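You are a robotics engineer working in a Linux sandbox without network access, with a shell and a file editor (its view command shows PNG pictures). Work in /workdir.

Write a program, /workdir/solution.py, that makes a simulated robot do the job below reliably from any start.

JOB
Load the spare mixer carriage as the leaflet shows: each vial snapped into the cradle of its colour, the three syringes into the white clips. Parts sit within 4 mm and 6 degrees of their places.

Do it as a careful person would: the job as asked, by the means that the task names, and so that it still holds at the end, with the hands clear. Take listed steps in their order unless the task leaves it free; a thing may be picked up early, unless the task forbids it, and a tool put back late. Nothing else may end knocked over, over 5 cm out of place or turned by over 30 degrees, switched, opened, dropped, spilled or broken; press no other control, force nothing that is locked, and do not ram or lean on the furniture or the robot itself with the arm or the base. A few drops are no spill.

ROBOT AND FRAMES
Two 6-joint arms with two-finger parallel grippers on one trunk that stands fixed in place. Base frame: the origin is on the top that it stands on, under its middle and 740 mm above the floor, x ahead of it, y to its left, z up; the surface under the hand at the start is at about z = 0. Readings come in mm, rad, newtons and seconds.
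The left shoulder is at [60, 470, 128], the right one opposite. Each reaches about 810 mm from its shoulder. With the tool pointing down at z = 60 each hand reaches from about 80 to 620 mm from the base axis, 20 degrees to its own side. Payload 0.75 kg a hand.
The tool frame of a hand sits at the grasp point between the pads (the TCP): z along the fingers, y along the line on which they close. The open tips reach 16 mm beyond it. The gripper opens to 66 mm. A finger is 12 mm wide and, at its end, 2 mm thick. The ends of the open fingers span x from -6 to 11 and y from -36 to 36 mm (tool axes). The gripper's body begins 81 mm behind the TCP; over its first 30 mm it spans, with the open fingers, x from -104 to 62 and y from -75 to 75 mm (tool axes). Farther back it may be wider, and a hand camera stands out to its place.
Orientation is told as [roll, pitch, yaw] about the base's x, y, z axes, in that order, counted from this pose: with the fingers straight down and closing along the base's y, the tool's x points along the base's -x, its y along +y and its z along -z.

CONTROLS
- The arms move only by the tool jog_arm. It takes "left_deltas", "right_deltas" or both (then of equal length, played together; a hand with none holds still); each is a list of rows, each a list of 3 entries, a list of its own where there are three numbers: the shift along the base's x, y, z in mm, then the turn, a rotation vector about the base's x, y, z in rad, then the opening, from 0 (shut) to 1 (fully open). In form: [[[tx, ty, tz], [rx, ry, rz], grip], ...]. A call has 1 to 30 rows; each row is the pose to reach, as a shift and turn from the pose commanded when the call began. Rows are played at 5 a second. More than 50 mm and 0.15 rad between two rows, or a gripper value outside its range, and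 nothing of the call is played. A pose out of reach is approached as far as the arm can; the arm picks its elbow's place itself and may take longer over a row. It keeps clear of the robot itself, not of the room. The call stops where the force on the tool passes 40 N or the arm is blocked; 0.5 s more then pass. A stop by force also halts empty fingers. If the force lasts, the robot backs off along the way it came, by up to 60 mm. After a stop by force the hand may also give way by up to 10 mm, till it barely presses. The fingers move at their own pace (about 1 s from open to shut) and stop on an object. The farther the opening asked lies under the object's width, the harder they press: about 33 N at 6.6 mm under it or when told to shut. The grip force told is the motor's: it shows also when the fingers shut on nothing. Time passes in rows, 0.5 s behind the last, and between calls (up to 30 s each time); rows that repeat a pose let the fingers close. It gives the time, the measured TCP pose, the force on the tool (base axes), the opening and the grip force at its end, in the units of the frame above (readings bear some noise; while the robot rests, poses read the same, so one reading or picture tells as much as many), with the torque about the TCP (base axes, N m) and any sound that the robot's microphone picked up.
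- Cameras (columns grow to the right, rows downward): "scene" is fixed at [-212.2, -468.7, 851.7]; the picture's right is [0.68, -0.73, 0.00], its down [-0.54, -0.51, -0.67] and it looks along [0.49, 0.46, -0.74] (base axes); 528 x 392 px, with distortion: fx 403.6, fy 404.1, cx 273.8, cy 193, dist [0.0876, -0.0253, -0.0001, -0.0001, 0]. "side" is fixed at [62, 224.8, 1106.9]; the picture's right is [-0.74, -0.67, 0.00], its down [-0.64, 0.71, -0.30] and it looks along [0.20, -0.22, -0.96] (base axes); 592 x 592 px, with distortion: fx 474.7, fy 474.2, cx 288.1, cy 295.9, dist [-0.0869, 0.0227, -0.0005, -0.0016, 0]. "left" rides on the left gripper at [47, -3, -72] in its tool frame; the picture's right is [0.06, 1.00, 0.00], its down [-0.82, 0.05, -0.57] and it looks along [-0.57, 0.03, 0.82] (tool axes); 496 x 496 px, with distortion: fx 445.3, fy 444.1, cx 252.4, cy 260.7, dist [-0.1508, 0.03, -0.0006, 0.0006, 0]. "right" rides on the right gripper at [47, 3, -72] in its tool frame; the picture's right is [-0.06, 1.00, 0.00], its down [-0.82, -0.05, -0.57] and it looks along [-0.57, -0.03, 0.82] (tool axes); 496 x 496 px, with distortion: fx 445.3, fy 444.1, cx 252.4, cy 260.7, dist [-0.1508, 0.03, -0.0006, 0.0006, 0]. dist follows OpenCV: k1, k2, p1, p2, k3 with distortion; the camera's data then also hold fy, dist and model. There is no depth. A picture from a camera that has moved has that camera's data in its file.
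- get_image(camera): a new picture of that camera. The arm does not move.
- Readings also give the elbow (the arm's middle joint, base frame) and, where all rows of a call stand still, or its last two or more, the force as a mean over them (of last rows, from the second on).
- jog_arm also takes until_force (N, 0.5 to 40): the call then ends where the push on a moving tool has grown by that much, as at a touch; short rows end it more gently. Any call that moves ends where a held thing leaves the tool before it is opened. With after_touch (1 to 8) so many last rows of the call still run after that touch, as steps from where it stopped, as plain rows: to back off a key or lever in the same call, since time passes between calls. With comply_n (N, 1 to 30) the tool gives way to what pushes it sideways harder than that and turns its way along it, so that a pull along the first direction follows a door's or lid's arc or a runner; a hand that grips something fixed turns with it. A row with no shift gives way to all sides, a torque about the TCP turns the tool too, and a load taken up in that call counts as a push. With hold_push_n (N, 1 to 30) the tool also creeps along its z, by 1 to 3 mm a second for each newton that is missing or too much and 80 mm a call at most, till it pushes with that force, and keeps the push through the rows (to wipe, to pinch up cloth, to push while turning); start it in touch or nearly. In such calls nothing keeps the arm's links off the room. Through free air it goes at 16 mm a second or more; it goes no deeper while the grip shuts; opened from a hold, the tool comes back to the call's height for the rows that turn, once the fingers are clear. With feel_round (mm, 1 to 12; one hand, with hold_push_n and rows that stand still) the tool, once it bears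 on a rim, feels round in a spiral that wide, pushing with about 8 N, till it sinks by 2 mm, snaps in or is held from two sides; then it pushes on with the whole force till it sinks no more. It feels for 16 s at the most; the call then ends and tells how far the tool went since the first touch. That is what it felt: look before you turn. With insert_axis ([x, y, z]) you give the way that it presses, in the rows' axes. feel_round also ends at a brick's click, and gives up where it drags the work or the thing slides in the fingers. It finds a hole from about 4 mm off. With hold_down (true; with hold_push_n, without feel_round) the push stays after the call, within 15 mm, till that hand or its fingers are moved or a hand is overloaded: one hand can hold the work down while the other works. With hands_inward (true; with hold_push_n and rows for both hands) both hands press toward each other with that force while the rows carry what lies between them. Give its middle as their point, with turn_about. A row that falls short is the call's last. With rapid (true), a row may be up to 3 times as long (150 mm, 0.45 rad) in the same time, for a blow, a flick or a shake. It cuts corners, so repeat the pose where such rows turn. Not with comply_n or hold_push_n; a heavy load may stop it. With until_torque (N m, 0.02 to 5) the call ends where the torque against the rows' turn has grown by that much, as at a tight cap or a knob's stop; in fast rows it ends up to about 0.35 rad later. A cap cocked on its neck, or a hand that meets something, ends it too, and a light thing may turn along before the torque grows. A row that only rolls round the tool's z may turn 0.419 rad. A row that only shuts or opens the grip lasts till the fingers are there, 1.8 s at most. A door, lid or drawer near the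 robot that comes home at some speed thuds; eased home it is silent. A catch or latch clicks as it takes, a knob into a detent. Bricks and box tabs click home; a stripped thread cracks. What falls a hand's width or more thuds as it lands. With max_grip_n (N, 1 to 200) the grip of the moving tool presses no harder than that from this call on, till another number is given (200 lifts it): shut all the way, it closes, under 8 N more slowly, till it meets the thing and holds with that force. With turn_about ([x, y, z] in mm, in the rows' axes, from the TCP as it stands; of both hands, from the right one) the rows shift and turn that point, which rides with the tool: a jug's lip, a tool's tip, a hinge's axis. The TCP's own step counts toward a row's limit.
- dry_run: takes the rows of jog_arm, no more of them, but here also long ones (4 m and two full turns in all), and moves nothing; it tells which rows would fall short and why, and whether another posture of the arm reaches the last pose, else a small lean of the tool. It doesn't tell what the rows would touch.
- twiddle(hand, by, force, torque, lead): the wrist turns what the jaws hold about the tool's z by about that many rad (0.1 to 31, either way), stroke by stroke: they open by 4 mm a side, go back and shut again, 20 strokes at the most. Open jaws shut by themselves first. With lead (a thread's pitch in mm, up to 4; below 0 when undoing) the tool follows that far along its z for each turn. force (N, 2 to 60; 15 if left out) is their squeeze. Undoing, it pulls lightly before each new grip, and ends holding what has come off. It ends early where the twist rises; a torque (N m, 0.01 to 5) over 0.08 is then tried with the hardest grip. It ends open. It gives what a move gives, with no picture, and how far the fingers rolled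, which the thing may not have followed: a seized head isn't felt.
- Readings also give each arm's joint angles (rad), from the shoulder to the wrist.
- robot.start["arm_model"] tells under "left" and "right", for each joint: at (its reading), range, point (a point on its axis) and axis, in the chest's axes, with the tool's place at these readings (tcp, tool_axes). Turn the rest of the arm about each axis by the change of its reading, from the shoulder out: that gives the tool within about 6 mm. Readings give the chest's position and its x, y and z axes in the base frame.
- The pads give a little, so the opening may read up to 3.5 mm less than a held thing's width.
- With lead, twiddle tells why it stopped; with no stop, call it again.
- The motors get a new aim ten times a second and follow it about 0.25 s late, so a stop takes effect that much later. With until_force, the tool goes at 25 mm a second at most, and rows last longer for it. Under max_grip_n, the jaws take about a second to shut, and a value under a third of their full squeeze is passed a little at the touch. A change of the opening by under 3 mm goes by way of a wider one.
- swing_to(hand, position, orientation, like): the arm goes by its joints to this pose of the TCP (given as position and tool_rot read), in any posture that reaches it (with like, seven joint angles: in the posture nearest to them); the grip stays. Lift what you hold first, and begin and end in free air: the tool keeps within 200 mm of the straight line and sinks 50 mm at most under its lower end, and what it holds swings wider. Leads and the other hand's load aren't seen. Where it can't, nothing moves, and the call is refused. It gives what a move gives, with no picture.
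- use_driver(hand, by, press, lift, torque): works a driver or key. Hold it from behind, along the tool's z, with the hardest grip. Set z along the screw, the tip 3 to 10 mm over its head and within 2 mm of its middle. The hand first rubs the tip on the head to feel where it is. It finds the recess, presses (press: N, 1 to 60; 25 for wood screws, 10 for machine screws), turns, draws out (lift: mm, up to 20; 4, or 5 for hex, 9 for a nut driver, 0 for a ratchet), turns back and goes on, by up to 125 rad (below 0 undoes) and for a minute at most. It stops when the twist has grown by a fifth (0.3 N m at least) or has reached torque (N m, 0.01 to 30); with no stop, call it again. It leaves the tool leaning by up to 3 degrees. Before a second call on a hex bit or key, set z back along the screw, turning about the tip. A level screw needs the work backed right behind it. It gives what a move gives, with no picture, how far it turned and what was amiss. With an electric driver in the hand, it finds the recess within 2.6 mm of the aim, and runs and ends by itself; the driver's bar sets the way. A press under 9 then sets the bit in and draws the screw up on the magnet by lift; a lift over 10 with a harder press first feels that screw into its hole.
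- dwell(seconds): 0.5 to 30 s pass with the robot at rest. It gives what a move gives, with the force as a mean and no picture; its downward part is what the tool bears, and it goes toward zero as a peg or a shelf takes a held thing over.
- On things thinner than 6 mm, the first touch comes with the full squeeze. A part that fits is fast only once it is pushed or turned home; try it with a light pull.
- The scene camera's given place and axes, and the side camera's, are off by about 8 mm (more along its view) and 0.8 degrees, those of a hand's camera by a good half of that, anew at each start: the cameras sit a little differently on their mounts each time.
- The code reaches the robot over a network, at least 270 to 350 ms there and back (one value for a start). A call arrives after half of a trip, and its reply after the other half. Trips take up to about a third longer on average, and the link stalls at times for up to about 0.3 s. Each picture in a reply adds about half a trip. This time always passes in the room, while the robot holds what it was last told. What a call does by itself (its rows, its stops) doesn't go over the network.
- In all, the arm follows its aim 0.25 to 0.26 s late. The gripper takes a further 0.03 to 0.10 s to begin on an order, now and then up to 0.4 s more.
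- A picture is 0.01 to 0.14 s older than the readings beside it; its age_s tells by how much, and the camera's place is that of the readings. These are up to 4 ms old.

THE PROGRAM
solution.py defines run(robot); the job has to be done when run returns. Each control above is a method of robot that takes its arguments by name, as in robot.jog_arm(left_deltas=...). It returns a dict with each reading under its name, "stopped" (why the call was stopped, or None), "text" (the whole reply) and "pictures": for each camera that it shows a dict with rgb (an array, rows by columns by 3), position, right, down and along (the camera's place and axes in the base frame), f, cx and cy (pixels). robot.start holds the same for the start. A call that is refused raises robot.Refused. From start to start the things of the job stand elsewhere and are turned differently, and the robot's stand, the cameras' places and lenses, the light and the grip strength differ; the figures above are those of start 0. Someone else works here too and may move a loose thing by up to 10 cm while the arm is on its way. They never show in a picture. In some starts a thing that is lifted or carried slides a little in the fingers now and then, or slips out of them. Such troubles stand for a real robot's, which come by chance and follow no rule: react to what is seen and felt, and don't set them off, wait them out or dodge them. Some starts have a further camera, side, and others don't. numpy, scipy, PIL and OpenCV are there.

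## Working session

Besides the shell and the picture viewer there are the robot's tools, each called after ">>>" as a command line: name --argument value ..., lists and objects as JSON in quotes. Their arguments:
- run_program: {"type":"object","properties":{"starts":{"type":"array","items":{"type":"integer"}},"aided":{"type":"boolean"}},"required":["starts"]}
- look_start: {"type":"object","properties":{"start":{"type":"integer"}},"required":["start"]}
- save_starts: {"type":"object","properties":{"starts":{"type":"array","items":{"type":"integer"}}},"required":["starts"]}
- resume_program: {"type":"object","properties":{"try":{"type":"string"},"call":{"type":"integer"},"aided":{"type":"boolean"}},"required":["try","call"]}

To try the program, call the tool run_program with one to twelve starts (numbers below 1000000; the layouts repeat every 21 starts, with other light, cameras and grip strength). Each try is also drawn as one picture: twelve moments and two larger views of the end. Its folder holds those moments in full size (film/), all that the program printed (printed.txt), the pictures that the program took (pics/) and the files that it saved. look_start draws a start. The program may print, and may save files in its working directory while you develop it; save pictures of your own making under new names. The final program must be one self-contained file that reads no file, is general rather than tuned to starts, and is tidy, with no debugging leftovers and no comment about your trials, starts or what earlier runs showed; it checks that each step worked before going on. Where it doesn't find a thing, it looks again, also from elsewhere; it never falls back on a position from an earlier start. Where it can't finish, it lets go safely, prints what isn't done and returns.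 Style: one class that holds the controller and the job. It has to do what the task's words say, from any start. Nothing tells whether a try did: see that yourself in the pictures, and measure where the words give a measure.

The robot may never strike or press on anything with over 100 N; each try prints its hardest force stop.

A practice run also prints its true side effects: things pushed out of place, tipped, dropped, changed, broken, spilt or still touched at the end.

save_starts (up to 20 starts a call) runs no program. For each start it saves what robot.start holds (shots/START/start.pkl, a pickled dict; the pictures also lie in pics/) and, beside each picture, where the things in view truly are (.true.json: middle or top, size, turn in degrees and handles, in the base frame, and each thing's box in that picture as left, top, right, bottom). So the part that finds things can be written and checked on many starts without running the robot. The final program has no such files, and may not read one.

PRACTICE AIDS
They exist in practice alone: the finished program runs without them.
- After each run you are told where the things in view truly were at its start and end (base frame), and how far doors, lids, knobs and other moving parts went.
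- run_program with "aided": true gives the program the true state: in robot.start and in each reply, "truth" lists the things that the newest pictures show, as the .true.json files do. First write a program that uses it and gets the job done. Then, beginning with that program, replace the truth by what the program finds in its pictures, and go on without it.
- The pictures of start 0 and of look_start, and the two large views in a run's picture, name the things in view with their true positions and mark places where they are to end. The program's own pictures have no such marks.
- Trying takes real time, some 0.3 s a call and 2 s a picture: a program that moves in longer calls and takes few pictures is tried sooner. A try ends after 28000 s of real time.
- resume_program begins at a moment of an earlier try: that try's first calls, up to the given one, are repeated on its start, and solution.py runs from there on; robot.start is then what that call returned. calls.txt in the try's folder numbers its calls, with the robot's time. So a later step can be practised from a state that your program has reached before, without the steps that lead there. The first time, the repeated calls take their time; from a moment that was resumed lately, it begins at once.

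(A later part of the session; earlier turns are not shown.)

```bash
cd /workdir && cat src/f_job.py
```

```text
    # ------------------------------------------------------------ keeping track of the parts

    def seat_error(self, part, seat):
        """How far a part is from a seat, in mm or degrees, whichever is more."""
        off = inv(seat) @ part.pose
        roll = np.arcsin(min(abs(off[0, 1]), 1)) * (part.shape is SYRINGE)
        return max(length(off[:3, 3]), np.hypot(np.arccos(min(off[2, 2], 1)), roll) / DEG * 2 / 3)

    def in_seat(self, part):
        return part.pose is not None and min(self.seat_error(part, self.carriage @ seat) for seat in part.seats) < 2.8

    def seat_for(self, part):
        """The free seat that the part is nearly in, or else the first free one."""
        others = [other for other in self.parts if other is not part and self.in_seat(other)]
        free = [seat for seat in self.carriage @ np.array(part.seats) if all(self.seat_error(other, seat) > 10 for other in others)]
        return min(free, key=lambda seat: min(self.seat_error(part, seat), 20))

    def loose(self, colour=None):
        return [part for part in self.parts if colour in (None, part.colour) and not self.in_seat(part)]

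    def on_carriage(self, part, pose):
        balls = placed(inv(self.carriage) @ pose, part.shape.balls)
        return ((balls[:, 2] > 50) & (distance_to(block(frame(), (-96, -423, 0), (20, 51, 160)), balls[:, :3]) < 0)).any()

    def resight(self, view, part, shift):
        """Measure a part again near where it is thought to be."""
        if part.pose[2, 2] > .9:
            cov = spread((shift, shift, 2.5), (.7, .7, .01))
        else:
            cov = spread((2.5, shift, shift), (2, 3 if self.on_carriage(part, part.pose) else 1, 3 * part.shape.roll_freedom))
        fit = locate(view, part.pose, cov, part.edges, np.clip(2.5 * shift / pixel_size(view, middle_of(part)), 6, 90))
        if convincing(fit):
            part.pose = fit.pose
        return convincing(fit)

    def lose(self, part):
        part.pose, part.last_seen = None, middle_of(part)

    def review(self, due):
        """Look at these parts again, and search for those that are not where they were."""
        while due:
            part, *due = due
            view = part.pose is not None and self.look_at(middle_of(part), 250)
            if view and self.resight(view, part, 5):
                due = [other for other in due if other.pose is None or not in_sight(view, placed(other.pose, other.shape.balls)[:, :3])[1].all()
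                       or not self.resight(view, other, 5)]
            else:
                self.search(part)
        for part in self.loose():
            if part.pose is not None:
                part.pose = levelled(part, part.pose)

    def neighbours(self, points, radius, without):
        return [part for part in self.loose() if not any(part is skipped for skipped in without)
                and (part.pose is None or length(np.array(points) - middle_of(part)).min() < radius)]

    def search(self, part):
        """Look over the table, outward from where the part was last seen, and examine all that has its colour."""
        if part.pose is not None:
            self.lose(part)
        grid = (*part.last_seen[:2], 30) + 150.0 * np.array(list(product(range(-6, 7), range(-11, 12), [0])))
        grid = grid[(np.abs(grid[:, :2] - (330, 0)) < (450, 800)).all(1)]
        views, examined, target = [], [], part.last_seen
        while len(grid):
            nearest = (length(grid - part.last_seen) + .6 * length(grid - target)).argmin()
            target, grid = grid[nearest], np.delete(grid, nearest, 0)
            view = self.look_at(target, 330, pitch=75 * DEG)
            if not view:
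                continue
            views = views[-11:] + [view]
            for point in [mark_of(part, fit.pose) for fit in spot_parts(view, part)] + mark_points(views, part):
                if self.unexplained(part, point) and all(length(point - old) > 20 for old in examined):
                    examined.append(point)
                    if self.examine(part, point):
                        return
        raise RuntimeError(f"the {part.name} was not found")

    def examine(self, part, point):
        views = list(filter(None, (self.look_at(point, 240, aside * DEG) for aside in (75, 0, -75))))
        fit = fit_anyhow(views, part, point)
        if convincing(fit) and self.unexplained(part, mark_of(part, fit.pose)):
            part.pose = fit.pose
        return part.pose is not None

    def inspect(self, part):
        """Measure from close above how a part lies in its seat."""
        seat = self.seat_for(part)
        for arm in sorted(self.arms, key=self.parked):
            ways = list(filter(None, self.handling(arm, part, seat, part.shape.grasps)))
            if ways:
                self.go(arm, ways[0].above)
                self.grip(arm, FULL_GAP)
                if self.resight(self.view(self.snap(arm)), part, 3):
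                    return
        self.review([part])

    # ------------------------------------------------------------ planning

    def surroundings(self, part, pose):
        """The solids that the hand has to come very near for a part at this pose, and the others."""
        if not self.on_carriage(part, pose):
            return [TABLE], self.solids([part])
        y = (inv(self.carriage) @ pose)[1, 3]
        seated = [other for other in self.parts if other is not part and self.in_seat(other)]
        near = [block(self.carriage, box[:3], box[3:]) for box in CARRIAGE.boxes if box[1] - 130 < y < box[4] + 130]
        return near + [rod(other.pose, *piece) for other in seated for piece in other.shape.rods], self.solids([part] + seated, ())

    def handling(self, arm, part, pose, grasps):
        """For each grasp, the best way to have the hand round the part at this pose and to get there, or None."""
        shape, upright, aboard = part.shape, pose[2, 2] > .9, self.on_carriage(part, pose)
        if shape is VIAL:
            turns = [(a, 0, 0) for a in range(0, 360, 10)] if upright else [(a, 0, abs(a) * .6) for a in (0, -8, 8, -16, 16, -28, 28)]
        else:
            turns = [(0, a, abs(a) / 2) for a in ((0,) if aboard else (0, -4, 4, -8, 8, -13, 13))]
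        turns = np.array(turns, float)
        tools = pose @ spin(Z, turns[:, 0] * DEG) @ np.array([g.pose for g in grasps])[:, None] @ spin(Z, turns[:, 1] * DEG)
        near, solids = self.surroundings(part, pose)
        best = [None] * len(grasps)
        for back, (narrower, opening) in [(0, (0, shape.release))] if aboard else product((2, 0), enumerate(shape.openings)):
            away = unit((0, 0, 1) - back * tools[..., :3, 2]) * (55 if aboard else 70 if back or not upright else 90)
            q = self.joints(arm, np.array([tools, frame(away / 2) @ tools, frame(away) @ tools, raised(tools, 55)]), spare=.03)
            which, how = np.nonzero(np.isfinite(q[..., 0]).all(0) & (np.abs(q - q[0]).max((0, 3)) < 1))
            if len(which):
                fits = self.room(arm, q[0, which, how], near, opening) > .5
                which, how = which[fits], how[fits]
            if not len(which):
                continue
            q = q[:, which, how]
            room = self.room(arm, q.reshape(-1, 6), solids, opening).reshape(4, -1).min(0)
            score = np.interp(room, (0, 5, 12, 20, 40), (-60, -20, -8, -3, 0)) - turns[how, 2] - 3 * narrower ** 2 - (not back)
            score -= 12 * np.maximum(.7 - q[..., 4].min(0), 0) + 10 * np.maximum(.8 - q[..., 2].min(0), 0) + .7 * np.abs(q[0, :, 3])
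            for i in np.flatnonzero(room > 1):
                g, t = which[i], how[i]
                if best[g] is None or score[i] > best[g].score:
                    best[g] = Bag(score=score[i], room=room[i], tool=inv(pose) @ tools[g, t], away=away[g, t], opening=opening,
                                  pose=pose @ spin(Z, turns[t, 0] * DEG), above=q[2, i])
        return best

    def takes(self, arm, part, pose, grasps):
        """The ways to take a part, as moves that still lack a place to put it; a grasp that has failed counts for less."""
        return [Bag(arm=arm, part=part, grasp=g, take=take, score=take.score - g.cost - 6 * part.failed.count((arm.name, g.z, g.lean)))
                for g, take in zip(grasps, self.handling(arm, part, pose, grasps)) if take]

    def with_put(self, moves, pose, seating):
        """The best of one arm's moves for putting the part at this pose."""
        puts = moves and self.handling(moves[0].arm, moves[0].part, pose, [move.grasp for move in moves])
        return self.best(Bag(**{**vars(move), "score": move.score + put.score}, put=put, seating=seating) for move, put in zip(moves, puts) if put)

    @staticmethod
    def best(moves):
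        return max(moves, key=lambda move: move.score, default=Bag(score=-np.inf))

    def direct(self, part, pose):
        return self.best(self.with_put(self.takes(arm, part, pose, part.shape.grasps), self.seat_for(part), True) for arm in self.arms)

    def to_table(self, part, choices, resting, best):
        """The move to a free spot from where the part is best taken to its seat, if it beats the best move so far."""
        free = np.min([distance_to(solid, SPOTS) for solid in self.solids([part])], 0)
        order = np.argsort(length(SPOTS - part.pose[:3, 3]) + length(SPOTS - self.seat_for(part)[:3, 3]) - 6 * free.clip(max=120))
        for spot, moves in product(SPOTS[order][free[order] > 82][:50], choices):
            if self.best(moves).score - DETOUR_COST > best.score + 8:
                pose = frame(spot * (1, 1, 0)) @ resting
                move = self.with_put(moves, pose, False)
                if move.score - DETOUR_COST > best.score + 6:
                    move.score += max(self.direct(part, pose).score, -150) - DETOUR_COST
                    best = move if move.score > best.score + 1 else best
        return best

    def detour(self, part, best):
        shape, twist = part.shape, inv(along(part.pose[:3, 3], part.pose[:3, 2])) @ part.pose
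        grasps = [Bag(**{**vars(g), "pose": inv(twist) @ g.pose}) for g in shape.grasps + shape.rough_grasps]
        choices = [sorted(self.takes(arm, part, part.pose, grasps), key=lambda move: -move.score)[:6] for arm in self.arms]
        return self.to_table(part, choices, resting(shape, part.pose[2, 2] > .9, twist), best)

    def plan_for(self, parts):
        best = self.best(self.direct(part, part.pose) for part in parts)
        for part in parts:
            if best.score < -DETOUR_COST - 8:
                best = self.detour(part, best)
        return best

    def plan(self, parts):
        """The next move for one of these like parts: to its seat, to a handier spot, or of a neighbour that is in the way."""
        parts = [part for part in parts if self.on_carriage(part, part.pose)] or parts
        best = self.plan_for(parts)
        for other in self.neighbours([middle_of(part) for part in parts], 160, parts):
            move = self.detour(other, best) if best.score < CRAMPED else best
            if move is not best:
                pose, other.pose = other.pose, move.put.pose
                move.score, other.pose = min(move.score, self.plan_for(parts).score) - 8, pose
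                best = self.best([best, move])
        if best.score == -np.inf:
            raise RuntimeError(f"no way to get hold of the {parts[0].name}")
        return best

    # ------------------------------------------------------------ handling

    def measure_hold(self, arm):
        """See how the part sits between the fingers, where it may have slid. Tells whether it was made out."""
        part, tool = arm.held, self.tool(arm)
        if arm.gap < 3:
            raise RuntimeError(f"the {part.name} has left the hand")
        view, cov = self.view(self.snap(arm)), spread((2, .5, 4), (.7, 2, 3 * part.shape.roll_freedom))
        fit = locate(view, tool @ arm.hold, cov, part.edges, 40)
        if not convincing(fit, max(.3, .85 * arm.hold_share)):
            guesses = sorted((tool @ hold for hold in slid_holds(part.shape, arm.hold, arm.gap)), key=lambda T: edge_score(view, part, T, 10))
            fit = best_fit([fit] + [refine([view], T, part.edges, T, 4 * cov, (18, 12, 8, 5, 4, 3, 2)) for T in guesses[-12:]])
        if convincing(fit):
            arm.hold, arm.hold_share = inv(tool) @ fit.pose, fit.share
        part.pose = tool @ arm.hold
        return convincing(fit)

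    def pick(self, move):
        arm, part, take = move.arm, move.part, move.take
        planned = part.pose
        self.grip(arm, take.opening)
        self.go(arm, take.above)
        arm.way = take
        part.failed.append((arm.name, move.grasp.z, move.grasp.lean))
        for share in (.45, 0):
            if not self.resight(self.view(self.snap(arm)), part, 4) or apart(part.pose, planned) > 13:
                raise RuntimeError(f"the {part.name} is not where it was")
            self.slide(arm, frame(share * take.away) @ part.pose @ take.tool, within=2 if share else 3, free=share > 0)
        self.grip(arm, 0.0)
        if abs(arm.gap + 1 - 2 * np.interp(move.grasp.z, *part.shape.profile)) > 4.5:
            raise RuntimeError(f"the fingers did not shut on the {part.name}")
        arm.held, arm.hold, arm.hold_share = part, inv(move.grasp.pose), 0.0
        part.failed.pop()

    def press(self, arm, goal, force):
        """Go to the goal, push there with this force, and ease off."""
        self.slide(arm, goal, pace=5, free=False)
        q = self.joints(arm, goal)
        torque = load_torques(arm.side, q, force, gravity=0.0) * np.r_[np.linspace(.2, 1, 5), 1, 1][:, None]
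        self.jog(arm, links(arm.side, self.command_for(arm, q + 0 * torque, np.clip(torque[-1] / .4, -1, 1)) + SOFTNESS * torque)[2])
        self.jog(arm, links(arm.side, self.command_for(arm, arm.q[None]))[2])

    def carry(self, arm, pose, way):
        """Lift the held part clear and bring it above this pose."""
        if arm.way:
            self.slide(arm, raised(self.tool(arm), max(2, arm.way.pose[2, 3] + 50 - (self.tool(arm) @ arm.hold)[2, 3])))
        arm.way = None
        self.go(arm, self.joints(arm, raised(pose, 50) @ inv(arm.hold)))
        arm.way = way

    def check_hold(self, arm, seat):
        """Measure the hold, and make sure that the hand can take the part into the seat with it."""
        part = arm.held
        if not self.measure_hold(arm):
            raise RuntimeError(f"the {part.name} cannot be made out in the hand")
        if not self.room(arm, self.joints(arm, seat @ inv(arm.hold)), self.surroundings(part, seat)[0], part.shape.release)[0] > -1:
            raise RuntimeError(f"the {part.name} has slid too far in the fingers")

    def seat(self, move):
        """Lower the part into its clips and press it in. A vial goes in short of the rear wall and is then pushed against it."""
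        arm, part, seat = move.arm, move.part, move.put.pose
        entry, nearly = seat @ frame((0, 0, part.shape.short)), self.seat_error(part, seat) < 8
        for _ in range(5):
            if not nearly:
                self.carry(arm, entry, move.put)
                self.check_hold(arm, entry)
                for _ in range(3):
                    hold = arm.hold
                    self.slide(arm, raised(entry, part.shape.hover) @ inv(hold), within=1.3)
                    self.check_hold(arm, entry)
                    if apart(hold, arm.hold) < 1.5:
                        break
                self.slide(arm, raised(entry, part.shape.hover - 9) @ inv(arm.hold), pace=4, within=2.2, free=False)
            self.press(arm, entry @ inv(arm.hold), (0, 0, -8))
            if part.shape.short:
                self.press(arm, seat @ inv(arm.hold), (6, 0, -1.5))
            self.check_hold(arm, seat)
            if self.in_seat(part):
                return self.release(arm, move.put)
            nearly = not nearly and self.seat_error(part, seat) < 10
        raise RuntimeError(f"the {part.name} does not go in")

    def set_down(self, move):
        arm, pose = move.arm, move.put.pose
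        self.carry(arm, pose, move.put)
        self.measure_hold(arm)
        self.slide(arm, raised(pose, 12) @ inv(arm.hold), pace=8, free=False)
        self.measure_hold(arm)
        self.press(arm, pose @ inv(arm.hold), (0, 0, -5))
        self.release(arm, move.put)

    def release(self, arm, way):
        self.grip(arm, way.opening)
        arm.held.pose, arm.held = self.tool(arm) @ arm.hold, None
        self.withdraw(arm, way)

    def withdraw(self, arm, way):
        path = self.line_to(arm, self.tool(arm), frame(way.away * .6) @ self.tool(arm))
        if (self.tool(arm, way.above) - self.tool(arm))[:3, 3] @ unit(way.away) < .7 * length(way.away):
            path = path[:0]
        arm.way = None
        self.follow(arm, np.vstack([path[np.isfinite(path[:, 0])], way.above]), pace=12)

    def recover(self, arm):
        """Get the hand clear after a mishap, and put what it still holds on the table."""
        self.jog(arm, [arm.aim] * 6)
        part = arm.held
        if part:
            part.pose = self.tool(arm) @ arm.hold
        if part and arm.gap > 3:
            self.measure_hold(arm)
            moves = [Bag(arm=arm, part=part, grasp=Bag(pose=inv(arm.hold)), score=0.0)]
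            twist = spin(Z, -np.arctan2(arm.hold[2, 1], arm.hold[2, 0]))
            for height, upright in product((0, 4, 10), (part.shape is VIAL, False)):
                move = self.to_table(part, [moves], raised(resting(part.shape, upright, twist), height), self.best([]))
                if move.score > -np.inf:
                    return self.set_down(move)
            raise RuntimeError(f"there is no place to put the {part.name} down")
        if part:
            self.lose(part)
            arm.held = None
        if arm.way:
            self.grip(arm, arm.way.opening)
            self.withdraw(arm, arm.way)

    # ------------------------------------------------------------ the whole job

    def advance(self, colour):
        """Look at the parts of this colour and at what stands round them, and make the next move."""
        due = self.loose(colour)
        self.review(due)
        near = self.neighbours([middle_of(part) for part in due], 300, due)
        self.review(near)
        if not self.loose(colour):
            return
        move = self.plan(self.loose(colour))
        unchecked = [] if move.seating else self.neighbours([move.put.pose[:3, 3]], 300, due + near)
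        if unchecked:
            self.review(unchecked)
            move = self.plan(self.loose(colour))
        self.pick(move)
        if move.seating:
            self.seat(move)
            self.inspect(move.part)
        else:
            self.set_down(move)

    def attempt(self, action, *arguments):
        try:
            action(*arguments)
            return True
        except self.troubles as trouble:
            print(f"Trouble: {trouble}")
            return False

    def clear_hands(self):
        return all(any(self.attempt(self.recover, arm) for _ in range(3)) for arm in self.arms if arm.held or arm.way)

    def load(self, colour):
        for _ in range(ATTEMPTS * len(self.loose(colour))):
            if not self.attempt(self.advance, colour) and not self.clear_hands():
                break
            if not self.loose(colour):
                return
        raise RuntimeError("giving up")

    def load_all(self):
        self.survey()
        for _ in range(3):
            for colour in (*COLOURS, "purple"):
                if self.loose(colour):
                    self.load(colour)
            for part in sorted(self.parts, key=lambda part: part.pose[1, 3]):
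                self.inspect(part)
            if not self.loose():
                break

    def work(self):
        self.attempt(self.load_all)
        self.clear_hands()
        for arm in self.arms:
            self.attempt(self.park, arm)
        left = [part.name for part in self.loose()]
        print(f"Not done, not in place: {', '.join(left)}." if left else "The carriage is loaded.")


def run(robot):
    Loader(robot).work()
```

```bash
cd /workdir && cat src/dev_tail.py src/t_job.py ev.sh so.py dv.py ed.py emb.py
```

```text
import pickle, time, traceback
np.set_printoptions(suppress=True, linewidth=200, precision=2)
D6 = np.array([1, 1, 1, 1 / DEG, 1 / DEG, 1 / DEG])
LOG = open('log.txt', 'w')
say = print
def print(*a):
    say(*a, file=LOG, flush=True)
    if str(a[0]).startswith(('Trouble', 'Not done', 'The carr')): say(str(a[0])[:110])
FITS = []
_convincing = convincing
def convincing(fit, share=.25):
    FITS.append(fit); return _convincing(fit, share)
def ft(f): return 'nofit' if f is None else 'sh %.2f pt %.2f su %d' % (f.share, f.painted, f.support)
class Dev(Loader):
    def __init__(self, robot):
        self.shots = []; self.moves = []; self.calls = 0; self.t0 = time.time(); self.foot = None
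        super().__init__(robot)
    def read(self, reply):
        self.reply = reply; self.calls += 1
        return super().read(reply)
    def snap(self, arm):
        s = super().snap(arm); s.id = len(self.shots); self.calls += 1
        self.shots.append(dict(arm=arm.name, q=s.q, gap=s.gap, picture={k: v for k, v in s.picture.items() if k != 'rgb'}, call=self.calls - 1, hold=getattr(arm, 'hold', None), held=arm.held and arm.held.colour,
                               parts=[(p.colour, p.pose) for p in self.parts], fits=[]))
        print('  shot', s.id, 'call', self.calls - 1, arm.name, self.tool(arm)[:3, 3].round(), 'gap', s.gap)
        return s
    def follow(self, arm, path, pace=30.0, free=True):
        q0 = arm.q
        try: super().follow(arm, path, pace, free)
        finally:
            g = np.atleast_2d(path)[-1]; r = self.reply
            self.moves.append((arm.name, q0, g, arm.q, free))
            print('   ', self.calls - 1, arm.name, 'to', self.tool(arm, g)[:3, 3].round(), 'err', (self.tool(arm)[:3, 3] - self.tool(arm, g)[:3, 3]).round(1), 'F', r.get(arm.name + '_wrist_force'), 'gap', arm.gap, 't', r.get('clock'))
    def calibrate(self):
        super().calibrate()
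        print('  cal', unstep(self.carriage) * D6, *[f'\n      {a.name} n={len(a.sightings)}+{len(a.finger_fits)} {a.offsets / DEG} {a.shift} {unstep(inv(nominal_mount(a.side)) @ a.mount) * D6}' for a in self.arms])
    def set_leaflet(self, foot):
        self.foot = foot; super().set_leaflet(foot); print('  leaflet', unstep(foot) * D6)
    def save(self):
        keep = ('offsets', 'shift', 'mount', 'gain', 'lag', 'lag_cov', 'sightings', 'finger_fits')
        pickle.dump(dict(shots=self.shots, moves=self.moves, carriage=self.carriage, foot=self.foot, arms=[{k: getattr(a, k) for k in keep} for a in self.arms]), open('log.pkl', 'wb'))
        print('real s', time.time() - self.t0, 'cpu', time.process_time())
    def note(self, part, ok, n=1):
        if FITS and FITS[-1]:
            for s in self.shots[-n:]: s['fits'].append((part.colour, FITS[-1].pose, ok))
    def resight(self, view, part, shift):
        old = part.pose
        ok = super().resight(view, part, shift); self.note(part, ok); seat = self.seat_for(part)
        print('  resight', part.name, ok, ft(FITS[-1]), 'moved', (unstep(inv(old) @ part.pose) * D6).round(1), *(('SEAT', (unstep(inv(seat) @ part.pose) * D6).round(1), round(self.seat_error(part, seat), 1)) if self.seat_error(part, seat) < 30 else ()))
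        return ok
    def measure_hold(self, arm):
        old = arm.hold
        r = super().measure_hold(arm); self.note(arm.held, r); seat = self.seat_for(arm.held)
        print('  hold', r, ft(FITS[-1]), (unstep(inv(old) @ arm.hold) * D6).round(1), 'SLID' * int(apart(old, arm.hold) > 4), 'seat %.1f' % self.seat_error(arm.held, seat))
        return r
    def press(self, arm, goal, force):
        super().press(arm, goal, force)
        print('  press', force, (self.tool(arm) - goal)[:3, 3].round(1))
    def search(self, part):
        print('SEARCH', part.name); super().search(part); print('FOUND', part.name, middle_of(part).round(), part.pose[:3, 2], 'roll', part.pose[2, 1].round(2))
    def examine(self, part, point):
        r = super().examine(part, point); self.note(part, r, 3); print('  EXAMINE', point.round(), r, ft(FITS[-1])); return r
    def pick(self, m):
        print('PICK', m.part.name, middle_of(m.part).round(), m.arm.name, 'seat' if m.seating else m.put.pose[:2, 3].round(), m.grasp.z, m.grasp.lean, m.grasp.roll, 'open', m.take.opening, 'room %.0f %.0f score %.0f' % (m.take.room, m.put.room, m.score), 'call', self.calls - 1, 'shot', len(self.shots))
        super().pick(m)
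    def attempt(self, action, *arguments):
        def traced(*a):
            try: action(*a)
            except RuntimeError: print('  at call', self.calls - 1, 'shot', len(self.shots), [self.tool(a)[:3, 3].round() for a in self.arms if not self.parked(a)]); raise
            except Exception: say(traceback.format_exc()[-500:]); print(traceback.format_exc()); raise
        return super().attempt(traced, *arguments)
    def jog(self, arm, aims):
        if time.time() - self.t0 > 3000: raise KeyboardInterrupt
        try: super().jog(arm, aims)
        finally:
            if length(self.reply.get(arm.name + '_wrist_force', [0])) > 18: print('   FORCE', self.calls - 1, self.reply[arm.name + '_wrist_force'])
            for line in self.reply.get('text', '').splitlines():
                if any(w in line.lower() for w in ('click', 'thud', 'sound', 'heard', 'snap', 'stopped', 'left the')): print('   TEXT', line[:200])
def run(robot):
    d = Dev(robot)
    try: d.work()
    except BaseException: say(traceback.format_exc()[-600:]); print(traceback.format_exc())
    d.save()
grep -hE "^(PICK|Trouble|SEARCH|FOUND|Not|Trace)|EXAMINE|SLID|False|FORCE|TEXT|at call" runs/$1/log.txt | tr -s ' ' | cut -c1-${2:-130}
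# so.py RUN ncols scale ids : shots with overlay of the fits made in them
import sys
from dv import *
l,S,d=load(sys.argv[1]); n=int(sys.argv[2]); sc=float(sys.argv[3]); ids=[]
for a in sys.argv[4:]:
    if '-' in a: x,y=a.split('-'); ids+=range(int(x),min(len(S),int(y or 9999)+1))
    else: ids.append(int(a))
mont([draw(l.view(S[i]),[(P,partial(part_edges,SYRINGE if c=='purple' else VIAL,c),(255,0,255) if ok else (0,0,255)) for c,P,ok in S[i].fits],sc,str(i)) for i in ids],n)
import cv2,numpy as np
from main import *
def draw(view,items,s=2,label=''):
    im=cv2.resize(np.clip(view.rgb,0,255).astype('u1')[:,:,::-1],None,fx=s,fy=s,interpolation=cv2.INTER_CUBIC if s>1 else cv2.INTER_AREA).copy()
    for T,edges,col in items:
        P,C,uv,n=visible_edges(view,T,edges)
        for u in uv:
            c=tuple(((u+.5)*s-.5).round().astype(int).tolist()); cv2.circle(im,c,1 if s>1.2 else 0,col,-1)
    cv2.putText(im,label,(4,14),0,.45,(0,0,255),1)
    return im
def mont(ims,n,path='v/a.png'):
    ims=list(ims)
    while len(ims)%n: ims.append(ims[0]*0)
    cv2.imwrite(path,np.vstack([np.hstack(ims[i:i+n]) for i in range(0,len(ims),n)]))
np.set_printoptions(suppress=True,linewidth=200,precision=2)
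D6=np.array([1,1,1,1/DEG,1/DEG,1/DEG])
import pickle,glob,json
from functools import partial
def load(run):
    d=pickle.load(open(glob.glob(f'runs/{run}/log.pkl')[0],'rb'))
    l=Loader(Bag(start={},Refused=KeyError)); l.carriage=d['carriage']
    if d.get('foot') is not None: l.set_leaflet(d['foot'])
    fs=sorted((f for f in glob.glob(f'runs/{run}/pics/*t.png') if '/000_' not in f),key=lambda f:int(f.split('/')[-1].split('_')[0]))
    class Lazy(dict):
        def __missing__(s,k): return cv2.imread(s['file'])[:,:,::-1]
    for s,f in zip(d['shots'],fs[-len(d['shots']):]): s['picture']=Lazy(s['picture'],file=f)
    for a,k in zip(l.arms,d['arms']):
        a.__dict__.update(k); a.q=PARKED; a.gap=66
    A={a.name:a for a in l.arms}
    return l,[Bag(**{**s,'arm':A[s['arm']],'id':i}) for i,s in enumerate(d['shots'])],d
def truth(k):
    d={}
    for f in glob.glob(f'shots/{k%21}/pics/*.true.json'):
        for t in json.load(open(f))['things']: d[(t['name'],tuple(t.get('centre',[])))]=t
    out=[]; car=None
    for (n,c),t in sorted(d.items()):
        if 'vial' in n: out.append((n.split('-')[0],frame((c[0],c[1],45))))
        elif 'syringe' in n:
            a=(t['yaw']+90)*DEG; ax=-np.array([np.cos(a),np.sin(a),0]); out.append(('purple',along(np.r_[c[:2],8.5]-29.5*ax,ax)))
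        elif 'cradle' in n: car=frame((c[0],c[1]-CRADLE_Y[n.split()[0]]-(27 if 'left' in n else -27),0))
    return car,out
def sub(path, *pairs):
    path='src/'+path
    s=open(path).read()
    for a,b in pairs:
        assert a in s,(path,a)
        s=s.replace(a,b)
    open(path,'w').write(s)
def span(path, a, b, new):
    path='src/'+path
    s=open(path).read(); i=s.index(a); j=s.index(b,i+1) if b else len(s)
    open(path,'w').write(s[:i]+new+s[j:])
# emb.py RUN : writes src/t_state.py with restore(d)
import sys,base64
from dv import *
l,S,d=load(sys.argv[1])
foot=d.get('foot')
if foot is None: foot=guess_leaflet([l.view(s) for s in S[2:10]+S[12:20]],l.carriage)[0]
st=dict(carriage=l.carriage,arms=d['arms'],foot=foot,parts=d['shots'][int(sys.argv[2])]['parts'])
open('src/state.txt','w').write('''
def restore(d):
    import base64
    st = pickle.loads(base64.b64decode(%r))
    d.carriage = st['carriage']; d.set_leaflet(st['foot'])
    for a, k in zip(d.arms, st['arms']):
        a.__dict__.update(k); d.sync(a)
    for p, (c, T) in zip(d.parts, st['parts']): p.pose = T
    return st
'''%base64.b64encode(pickle.dumps(st)))
print(unstep(foot)*D6)
```

```bash
cd /workdir && ls runs runs/011_start2 && ls v | head -50 && for i in 1 2 3; do echo == $i; ./ev.sh 011_start$i; done
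```

```text
runs:
003_start0
004_start0
005_start0
006_start3
006_start9
007_start0
007_start1
007_start19
007_start6
008_start0
009_start0
010_start0
011_start1
011_start2
011_start3
011_start4
011_start5
011_start6

runs/011_start2:
calls.txt
car.pkl
film
film.png
log.pkl
log.txt
pics
printed.txt
solution.py
a.png
leaf0.png
leaf1.png
leaf2.png
leaf3.png
leaf4.png
leaf5.png
leaf6.png
m_left.png
m_right.png
m_scene.png
m_side.png
== 1
PICK green vial [220. 177. 55.] left seat 0 28 0.0 open 66.0 room 40 68 score -2 call 74 shot 33
 hold True sh 0.55 pt 0.72 su 79 [ 0.1 0.4 3.5 0.1 -2.9 0. ] SLID seat 50.7
 FORCE 90 [-5.8, 7.1, 21.5]
 FORCE 92 [-7.7, 8.5, 14.0]
 FORCE 93 [-10.8, 11.4, 16.9]
 hold True sh 0.51 pt 0.59 su 87 [ 4.4 -0.5 1.1 -0.5 13. 0. ] SLID seat 14.0
 FORCE 103 [-4.5, 5.5, 22.5]
 FORCE 106 [-11.0, 12.5, 16.9]
 hold True sh 0.51 pt 0.50 su 106 [-0.5 0.1 -0.3 0.2 18.1 0.1] SLID seat 16.1
 at call 108 shot 41 [array([341., 80., 93.])]
Trouble: the green vial has slid too far in the fingers
PICK green vial [141. 137. 24.] left seat 0 28 0.0 open 66.0 room 54 68 score -2 call 126 shot 47
 FORCE 143 [-7.0, 9.5, 15.6]
 FORCE 144 [-6.3, 9.3, 24.9]
 FORCE 146 [-8.7, 10.4, 17.0]
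 FORCE 147 [-12.7, 15.1, 19.4]
 hold True sh 0.53 pt 0.58 su 92 [ 5.6 -0.2 1.9 0.5 12.7 0.2] SLID seat 14.0
 FORCE 159 [-3.9, 4.9, 22.0]
 FORCE 162 [-10.3, 11.3, 16.0]
 hold True sh 0.51 pt 0.48 su 107 [ 0.1 -0.1 -0.7 -0.4 17.9 0.1] SLID seat 16.0
PICK yellow vial [245. -59. 55.] left seat -3 45 0.0 open 66.0 room 11 61 score -18 call 191 shot 62
 FORCE 209 [-4.8, 7.0, 19.7]
 FORCE 212 [-9.9, 10.5, 14.6]
 hold True sh 0.55 pt 0.66 su 89 [ 2.7 0.2 -0.8 -0.5 15.4 0. ] SLID seat 16.0
 FORCE 224 [-3.8, 3.6, 20.6]
 FORCE 227 [-9.1, 10.1, 15.7]
 hold True sh 0.49 pt 0.57 su 86 [ 2.9 -0.4 0.3 0.8 15.3 0.2] SLID seat 16.4
PICK red vial [379. 208. 55.] left seat 0 35 0.0 open 66.0 room 45 55 score -5 call 252 shot 76
PICK blue vial [436. -37. 55.] right seat 0 35 0.0 open 66.0 room 12 74 score -12 call 285 shot 84
PICK syringe [ 248. -561. 8.] right seat 28 0 0 open 40.0 room 34 51 score -2 call 320 shot 93
PICK syringe [ 294. -468. 8.] right seat 28 0 0 open 40.0 room 39 51 score -5 call 351 shot 101
PICK syringe [ 269. -367. 8.] right [ 165. -220.] 66 0 0 open 40.0 room 17 70 score -20 call 378 shot 108
 hold True sh 0.47 pt 0.67 su 57 [19.5 0. 8.8 0.3 -6.3 0. ] SLID seat 231.2
 hold True sh 0.50 pt 0.68 su 60 [-4.4 1.3 -2.3 0.8 0.8 0. ] SLID seat 221.9
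PICK syringe [ 144. -224. 8.] right seat 28 0 0 open 40.0 room 62 50 score -1 call 398 shot 113
== 2
PICK green vial [185. 421. 55.] left seat 0 28 0.0 open 66.0 room 8 20 score -19 call 74 shot 33
 at call 86 shot 35 [array([331., 182., 134.])]
Trouble: the left arm did not arrive
 hold True sh 0.54 pt 0.70 su 123 [ 9.6 0.3 -38.1 0.7 -3.1 0. ] SLID seat 63.2
PICK green vial [261. 340. 55.] left seat 0 28 0.0 open 66.0 room 35 20 score -6 call 104 shot 41
 hold True sh 0.41 pt 0.56 su 60 [-3.9 -0.2 1.3 -0.2 -1.4 -0. ] SLID seat 54.3
 FORCE 120 [-8.1, 7.0, 18.8]
 FORCE 121 [-9.3, 6.5, 30.2]
 FORCE 123 [-9.7, 8.8, 19.4]
 FORCE 124 [-15.2, 11.6, 20.7]
 hold True sh 0.59 pt 0.76 su 93 [-1.4 0.2 1.6 0.1 15.3 -0. ] SLID seat 16.9
 FORCE 145 [-11.8, 9.8, 11.8]
 FORCE 159 [-12.2, 10.5, 10.9]
 FORCE 166 [-11.9, 11.2, 10.9]
 at call 168 shot 54 [array([330., 185., 73.])]
Trouble: the green vial does not go in
PICK green vial [138. 258. 55.] left seat 0 28 0.0 open 66.0 room 39 20 score -5 call 188 shot 60
 hold True sh 0.60 pt 0.77 su 124 [ -1.6 0. -24.4 0.1 0.5 -0. ] SLID seat 54.7
 at call 199 shot 63 [array([327., 185., 122.])]
Trouble: the green vial has slid too far in the fingers
PICK green vial [260. 339. 55.] left seat 0 28 0.0 open 66.0 room 35 20 score -6 call 218 shot 69
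 FORCE 236 [-10.8, 10.4, 22.0]
 FORCE 237 [-8.6, 8.1, 26.6]
 FORCE 239 [-11.1, 10.1, 20.1]
 FORCE 240 [-13.8, 11.1, 22.5]
 hold True sh 0.53 pt 0.69 su 107 [ 0.4 0.1 1. 0.2 15.1 -0. ] SLID seat 17.3
PICK yellow vial [207. 124. 55.] left seat 0 28 0.0 open 66.0 room 41 72 score -2 call 265 shot 80
 FORCE 280 [-5.2, 7.2, 15.8]
 FORCE 281 [-7.3, 6.1, 26.4]
 FORCE 283 [-8.6, 9.0, 14.9]
 FORCE 284 [-13.4, 15.0, 20.3]
 hold True sh 0.50 pt 0.62 su 106 [ 1.9 -0.2 0.1 0.7 14.9 0. ] SLID seat 17.3
PICK red vial [376. 386. 55.] left seat 0 28 0.0 open 66.0 room 43 67 score -2 call 312 shot 91
 hold True sh 0.61 pt 0.77 su 99 [-6.3 -0.1 -2.1 -0.2 16.5 -0. ] SLID seat 17.2
 at call 375 shot 104 [array([328., 31., 73.])]
Trouble: the red vial does not go in
PICK red vial [139. 100. 55.] left seat 0 28 0.0 open 66.0 room 41 67 score -3 call 390 shot 108
PICK blue vial [410. 301. 55.] left seat 0 28 0.0 open 66.0 room 40 58 score -2 call 420 shot 115
 hold True sh 0.72 pt 0.97 su 95 [-5.9 -0.3 -3.5 0.5 16.5 0.1] SLID seat 17.6
 at call 491 shot 129 [array([326., -47., 73.])]
Trouble: the blue vial does not go in
PICK blue vial [ 137. -143. 55.] right seat 0 28 0.0 open 66.0 room 49 67 score -2 call 509 shot 134
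 hold True sh 0.46 pt 0.40 su 79 [ 5.3 -0.4 -7.8 -0.2 -0.9 -0. ] SLID seat 44.5
PICK syringe [ 435. -358. 8.] right seat 28 0 0 open 40.0 room 54 51 score -1 call 549 shot 144
 hold True sh 0.48 pt 0.66 su 121 [ 0.1 0.1 -0.6 0.1 -0.4 5. ] SLID seat 49.3
PICK syringe [ 261. -419. 8.] right seat 28 0 0 open 40.0 room 27 52 score -3 call 585 shot 154
 hold True sh 0.48 pt 0.67 su 120 [-0.2 0.2 -0.8 0.2 -0.5 3.9] SLID seat 51.1
PICK syringe [ 309. -268. 8.] right [ 365. -340.] 94 20 0 open 40.0 room 16 37 score -30 call 611 shot 161
 hold False sh 0.43 pt 0.77 su 27 [0. 0. 0. 0. 0. 0.] seat 128.3
 hold False sh 0.54 pt 0.69 su 33 [0. 0. 0. 0. 0. 0.] seat 137.6
PICK syringe [ 341. -341. 8.] right seat 28 0 0 open 40.0 room 38 52 score -1 call 632 shot 166
== 3
PICK green vial [431. 255. 55.] left seat 4 20 0.0 open 66.0 room 30 13 score -15 call 75 shot 34
 resight green vial False sh 0.62 pt 0.65 su 47 moved [0. 0. 0. 0. 0. 0.]
 at call 77 shot 35 [array([430., 255., 142.])]
Trouble: the green vial is not where it was
PICK green vial [430. 255. 55.] left seat 4 20 0.0 open 66.0 room 30 13 score -21 call 87 shot 39
 resight green vial False sh 0.61 pt 0.65 su 46 moved [0. 0. 0. 0. 0. 0.]
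 at call 89 shot 40 [array([429., 253., 141.])]
Trouble: the green vial is not where it was
PICK green vial [431. 255. 55.] left seat 0 28 0.0 open 66.0 room 31 11 score -23 call 99 shot 44
 at call 131 shot 51 [array([379., 80., 119.])]
Trouble: the green vial has slid too far in the fingers
PICK green vial [220. -20. 55.] right seat 4 20 0.0 open 66.0 room 45 24 score -19 call 148 shot 56
 at call 215 shot 69 [array([378., 82., 76.])]
Trouble: the green vial does not go in
PICK green vial [ 179. -140. 55.] right seat 4 20 0.0 open 66.0 room 44 23 score -18 call 232 shot 74
 FORCE 298 [-5.9, -10.3, 16.6]
 FORCE 301 [-9.2, -11.0, 13.4]
 hold True sh 0.61 pt 0.65 su 83 [ 0.5 -0.2 0.1 0.6 9.1 0. ] SLID seat 21.3
 at call 303 shot 87 [array([381., 83., 94.])]
Trouble: the green vial does not go in
PICK green vial [ 179. -140. 55.] right seat 4 20 0.0 open 66.0 room 44 23 score -18 call 320 shot 92
 hold True sh 0.61 pt 0.69 su 81 [ 0.2 -0.1 0.1 0.3 4.5 -0. ] SLID seat 4.0
 at call 386 shot 105 [array([377., 82., 77.])]
Trouble: the green vial does not go in
 hold True sh 0.58 pt 0.61 su 72 [ 0.4 0. 0.2 0. -4.3 -0. ] SLID seat 301.4
PICK green vial [ 178. -140. 55.] right seat 4 20 0.0 open 66.0 room 44 23 score -18 call 403 shot 110
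 FORCE 424 [-8.6, -12.4, 10.4]
 hold True sh 0.58 pt 0.65 su 89 [ 0.5 -0.1 0.3 0.5 8.9 0. ] SLID seat 20.9
 hold True sh 0.55 pt 0.56 su 98 [ 0.4 -0.1 0.1 0.2 5.9 -0. ] SLID seat 4.1
PICK yellow vial [264. 113. 55.] left seat 0 28 0.0 open 66.0 room 36 62 score -3 call 457 shot 122
 FORCE 476 [-9.7, 10.0, 13.0]
 hold True sh 0.51 pt 0.60 su 99 [ 1.6 -0. -0.3 0.3 15.8 0.1] SLID seat 17.0
PICK red vial [583. 334. 55.] left seat 0 28 0.0 open 66.0 room 41 58 score -9 call 504 shot 133
 FORCE 543 [-5.2, 8.2, 15.7]
 hold True sh 0.60 pt 0.71 su 102 [ 2. -0.2 0. 1. 15.5 0. ] SLID seat 16.1
 at call 549 shot 142 [array([381., -75., 123.])]
Trouble: the left arm does not reach that far
PICK red vial [179. -61. 55.] right seat 0 28 0.0 open 66.0 room 42 67 score -3 call 563 shot 146
PICK blue vial [336. 363. 55.] left [220. 220.] 24 90 0.0 open 66.0 room 69 68 score -16 call 596 shot 153
PICK blue vial [219. 220. 55.] right seat 0 28 0.0 open 66.0 room 47 71 score -4 call 614 shot 158
 FORCE 634 [-5.7, -7.7, 15.8]
 FORCE 635 [-7.5, -6.5, 24.2]
 FORCE 637 [-7.7, -7.6, 16.0]
 FORCE 638 [-14.7, -12.4, 19.2]
 hold True sh 0.66 pt 0.69 su 92 [-0. 0.1 0.6 -0.2 15.7 -0. ] SLID seat 17.5
PICK syringe [ 398. -441. 8.] right seat 28 0 0 open 40.0 room 33 50 score -2 call 666 shot 170
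PICK syringe [ 418. -568. 8.] right seat 28 0 0 open 40.0 room 54 50 score -3 call 694 shot 178
PICK syringe [ 502. -371. 8.] right seat 28 0 0 open 40.0 room 22 50 score -4 call 723 shot 185
```

View /workdir/start0/pics/000_side.png

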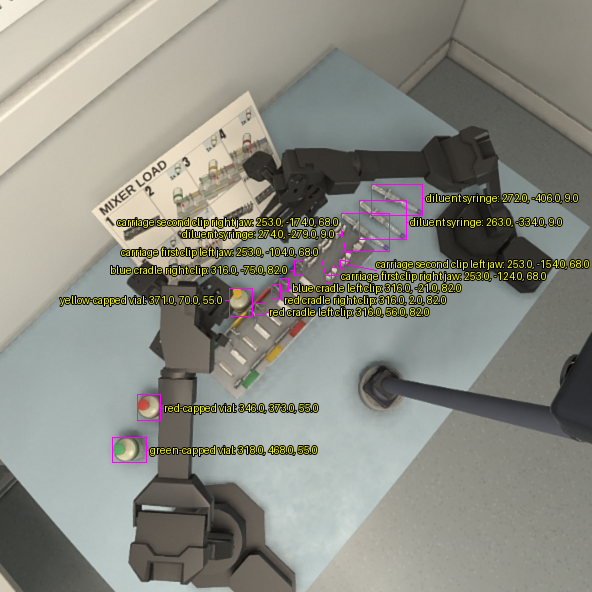

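```bash
cd /workdir && python3 so.py 011_start2 3 1 93-98 && sed -n '/PICK red vial \[376/,/Trouble/p' runs/011_start2/log.txt | tr -s ' ' | cut -c1-150 | head -70
```

```text
PICK red vial [376. 386. 55.] left seat 0 28 0.0 open 66.0 room 43 67 score -2 call 312 shot 91
 313 left to [376. 431. 99.] err [-0.4 -0.1 -0.3] F [-0.5, -0.4, -0.4] gap 66.1 t 670.4
 shot 91 call 314 left [375. 431. 99.] gap 66.1
 resight red vial True sh 0.63 pt 0.86 su 144 moved [ 1.6 3.5 -0.2 1.1 -0.2 -0. ]
 315 left to [377. 409. 71.] err [-0.1 1. -0.5] F [-0.4, 1.4, 0.2] gap 66.1 t 673.3
 shot 92 call 316 left [377. 410. 70.] gap 66.1
 resight red vial True sh 0.56 pt 0.71 su 146 moved [-0.2 -0.2 -0.7 -1.5 -0.2 -0. ]
 317 left to [377. 387. 47.] err [ 0.3 -0.2 1.4] F [0.4, -0.4, -0.4] gap 66.1 t 676.0
 319 left to [378. 387. 98.] err [ 0.7 0.5 -1. ] F [1.3, 0.0, -2.4] gap 47.6 t 680.2
 321 left to [328. 30. 123.] err [-1.1 -0.4 2. ] F [0.9, -1.3, -1.6] gap 46.2 t 688.6
 shot 93 call 322 left [327. 30. 125.] gap 46.2
 hold True sh 0.42 pt 0.59 su 71 [ 0.1 0.2 1.7 0.2 -3.5 0. ] seat 52.2
 323 left to [330. 30. 108.] err [ 0.8 1.5 -0.3] F [-0.2, 0.6, -1.4] gap 46.2 t 691.6
 324 left to [330. 30. 108.] err [ 0.1 -0.2 -0.1] F [-1.6, 0.3, -1.3] gap 46.2 t 693.0
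 shot 94 call 325 left [330. 30. 108.] gap 46.2
 hold True sh 0.43 pt 0.58 su 73 [ 0. 0. 0.1 -0. -0. 0. ] seat 35.0
 326 left to [330. 30. 99.] err [-0.5 0.8 -0.2] F [-1.3, 0.9, -2.8] gap 46.2 t 695.7
 327 left to [330. 30. 73.] err [ 1.8 -1.5 11.5] F [-1.2, 3.8, 6.3] gap 45.1 t 698.5
 press (0, 0, -8) [ 1.6 -0.7 10.5]
 330 left to [332. 30. 73.] err [-0.7 -1.2 10.4] F [-4.0, 6.7, 6.0] gap 45.0 t 703.9
 press (6, 0, -1.5) [-0.8 -0.5 10.8]
 shot 95 call 333 left [331. 30. 84.] gap 45.0
 hold True sh 0.61 pt 0.77 su 99 [-6.3 -0.1 -2.1 -0.2 16.5 -0. ] SLID seat 17.2
 334 left to [331. 30. 117.] err [-0.6 0.3 -2.1] F [0.4, -0.5, -2.5] gap 45.0 t 711.1
 335 left to [325. 30. 118.] err [-0.4 -0.5 1.4] F [0.8, -0.7, -2.1] gap 45.0 t 713.5
 shot 96 call 336 left [325. 30. 119.] gap 45.0
 hold True sh 0.59 pt 0.73 su 95 [ 0. -0. 0. -0.1 -0.1 -0. ] seat 51.5
 337 left to [326. 30. 103.] err [-0.2 0.7 0.2] F [-1.1, 1.6, -3.0] gap 45.0 t 716.0
 shot 97 call 338 left [325. 31. 103.] gap 45.0
 hold True sh 0.57 pt 0.72 su 92 [-0.1 0.1 -0. 0. -0.1 0. ] seat 35.4
 339 left to [326. 30. 94.] err [ 1.9 -0.5 3.6] F [0.1, -0.3, 2.8] gap 45.0 t 718.7
 340 left to [326. 30. 94.] err [ 1.9 -0.3 3.6] F [0.6, -0.9, 2.1] gap 45.0 t 720.8
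 341 left to [326. 30. 68.] err [ 2. -0.2 5.2] F [1.1, -2.2, 5.9] gap 45.0 t 723.5
 press (0, 0, -8) [ 2. -0.2 5.2]
 344 left to [328. 30. 68.] err [-0.6 -0.2 5.1] F [-0.6, 2.5, 3.6] gap 45.0 t 728.7
 press (6, 0, -1.5) [-0.6 -0.2 5.2]
 shot 98 call 347 left [327. 30. 73.] gap 45.0
 hold True sh 0.61 pt 0.77 su 99 [ 0.1 -0.1 0. -0. -0.1 -0. ] seat 5.1
 348 left to [326. 30. 68.] err [ 1.9 -0.1 5. ] F [0.0, -0.4, 2.8] gap 45.0 t 734.4
 press (0, 0, -8) [ 1.9 -0.1 5. ]
 351 left to [328. 30. 68.] err [-0.6 -0.1 5. ] F [-3.4, 4.8, -0.2] gap 45.3 t 739.7
 press (6, 0, -1.5) [-0.6 -0.1 5. ]
 shot 99 call 354 left [327. 30. 73.] gap 45.3
 hold True sh 0.61 pt 0.77 su 98 [-0. -0. -0. -0. -0.3 -0. ] seat 5.1
 355 left to [327. 30. 118.] err [-0.5 -0.2 -2.1] F [1.6, -2.1, -1.3] gap 45.3 t 745.8
 356 left to [326. 30. 118.] err [-0.8 -0.1 0.3] F [-0.1, -0.4, -1.5] gap 45.3 t 747.2
 shot 100 call 357 left [325. 30. 118.] gap 45.3
 hold True sh 0.60 pt 0.74 su 93 [-0.2 0. -0.1 -0. -0.2 -0. ] seat 50.5
 358 left to [326. 30. 103.] err [ 0.5 -0.5 0.5] F [0.1, -1.1, -1.2] gap 45.3 t 749.7
 shot 101 call 359 left [326. 30. 103.] gap 45.3
 hold True sh 0.58 pt 0.75 su 91 [ 0. 0. 0. 0. -0.1 -0. ] seat 35.6
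 360 left to [326. 30. 94.] err [ 1.9 -0.3 3.7] F [0.2, -2.2, 2.5] gap 45.2 t 752.4
 361 left to [326. 30. 94.] err [1.8 0.1 3.9] F [-0.7, 1.6, 2.0] gap 45.2 t 754.4
 362 left to [326. 30. 68.] err [2.3 0.6 4.8] F [-0.4, 0.6, 1.7] gap 45.2 t 757.1
 press (0, 0, -8) [2.2 0.6 4.9]
 365 left to [328. 30. 68.] err [-0.2 0.5 4.8] F [-2.7, 3.8, -0.7] gap 45.2 t 761.7
 press (6, 0, -1.5) [-0.1 0.4 4.9]
 shot 102 call 368 left [328. 31. 73.] gap 45.2
 hold True sh 0.62 pt 0.80 su 98 [ 0.1 -0. 0. 0. -0. 0. ] seat 4.9
 369 left to [326. 30. 68.] err [2.3 0.3 4.7] F [1.0, -0.2, 5.1] gap 45.0 t 767.4
 press (0, 0, -8) [2.3 0.4 4.8]
 372 left to [328. 30. 68.] err [0. 0.4 4.8] F [0.5, 0.3, 1.4] gap 45.0 t 772.1
 press (6, 0, -1.5) [0. 0.4 4.8]
 shot 103 call 375 left [328. 31. 73.] gap 44.8
 hold True sh 0.64 pt 0.83 su 98 [ 0. -0. 0. 0.1 -0.5 -0. ] seat 4.8
 at call 375 shot 104 [array([328., 31., 73.])]
Trouble: the red vial does not go in
```

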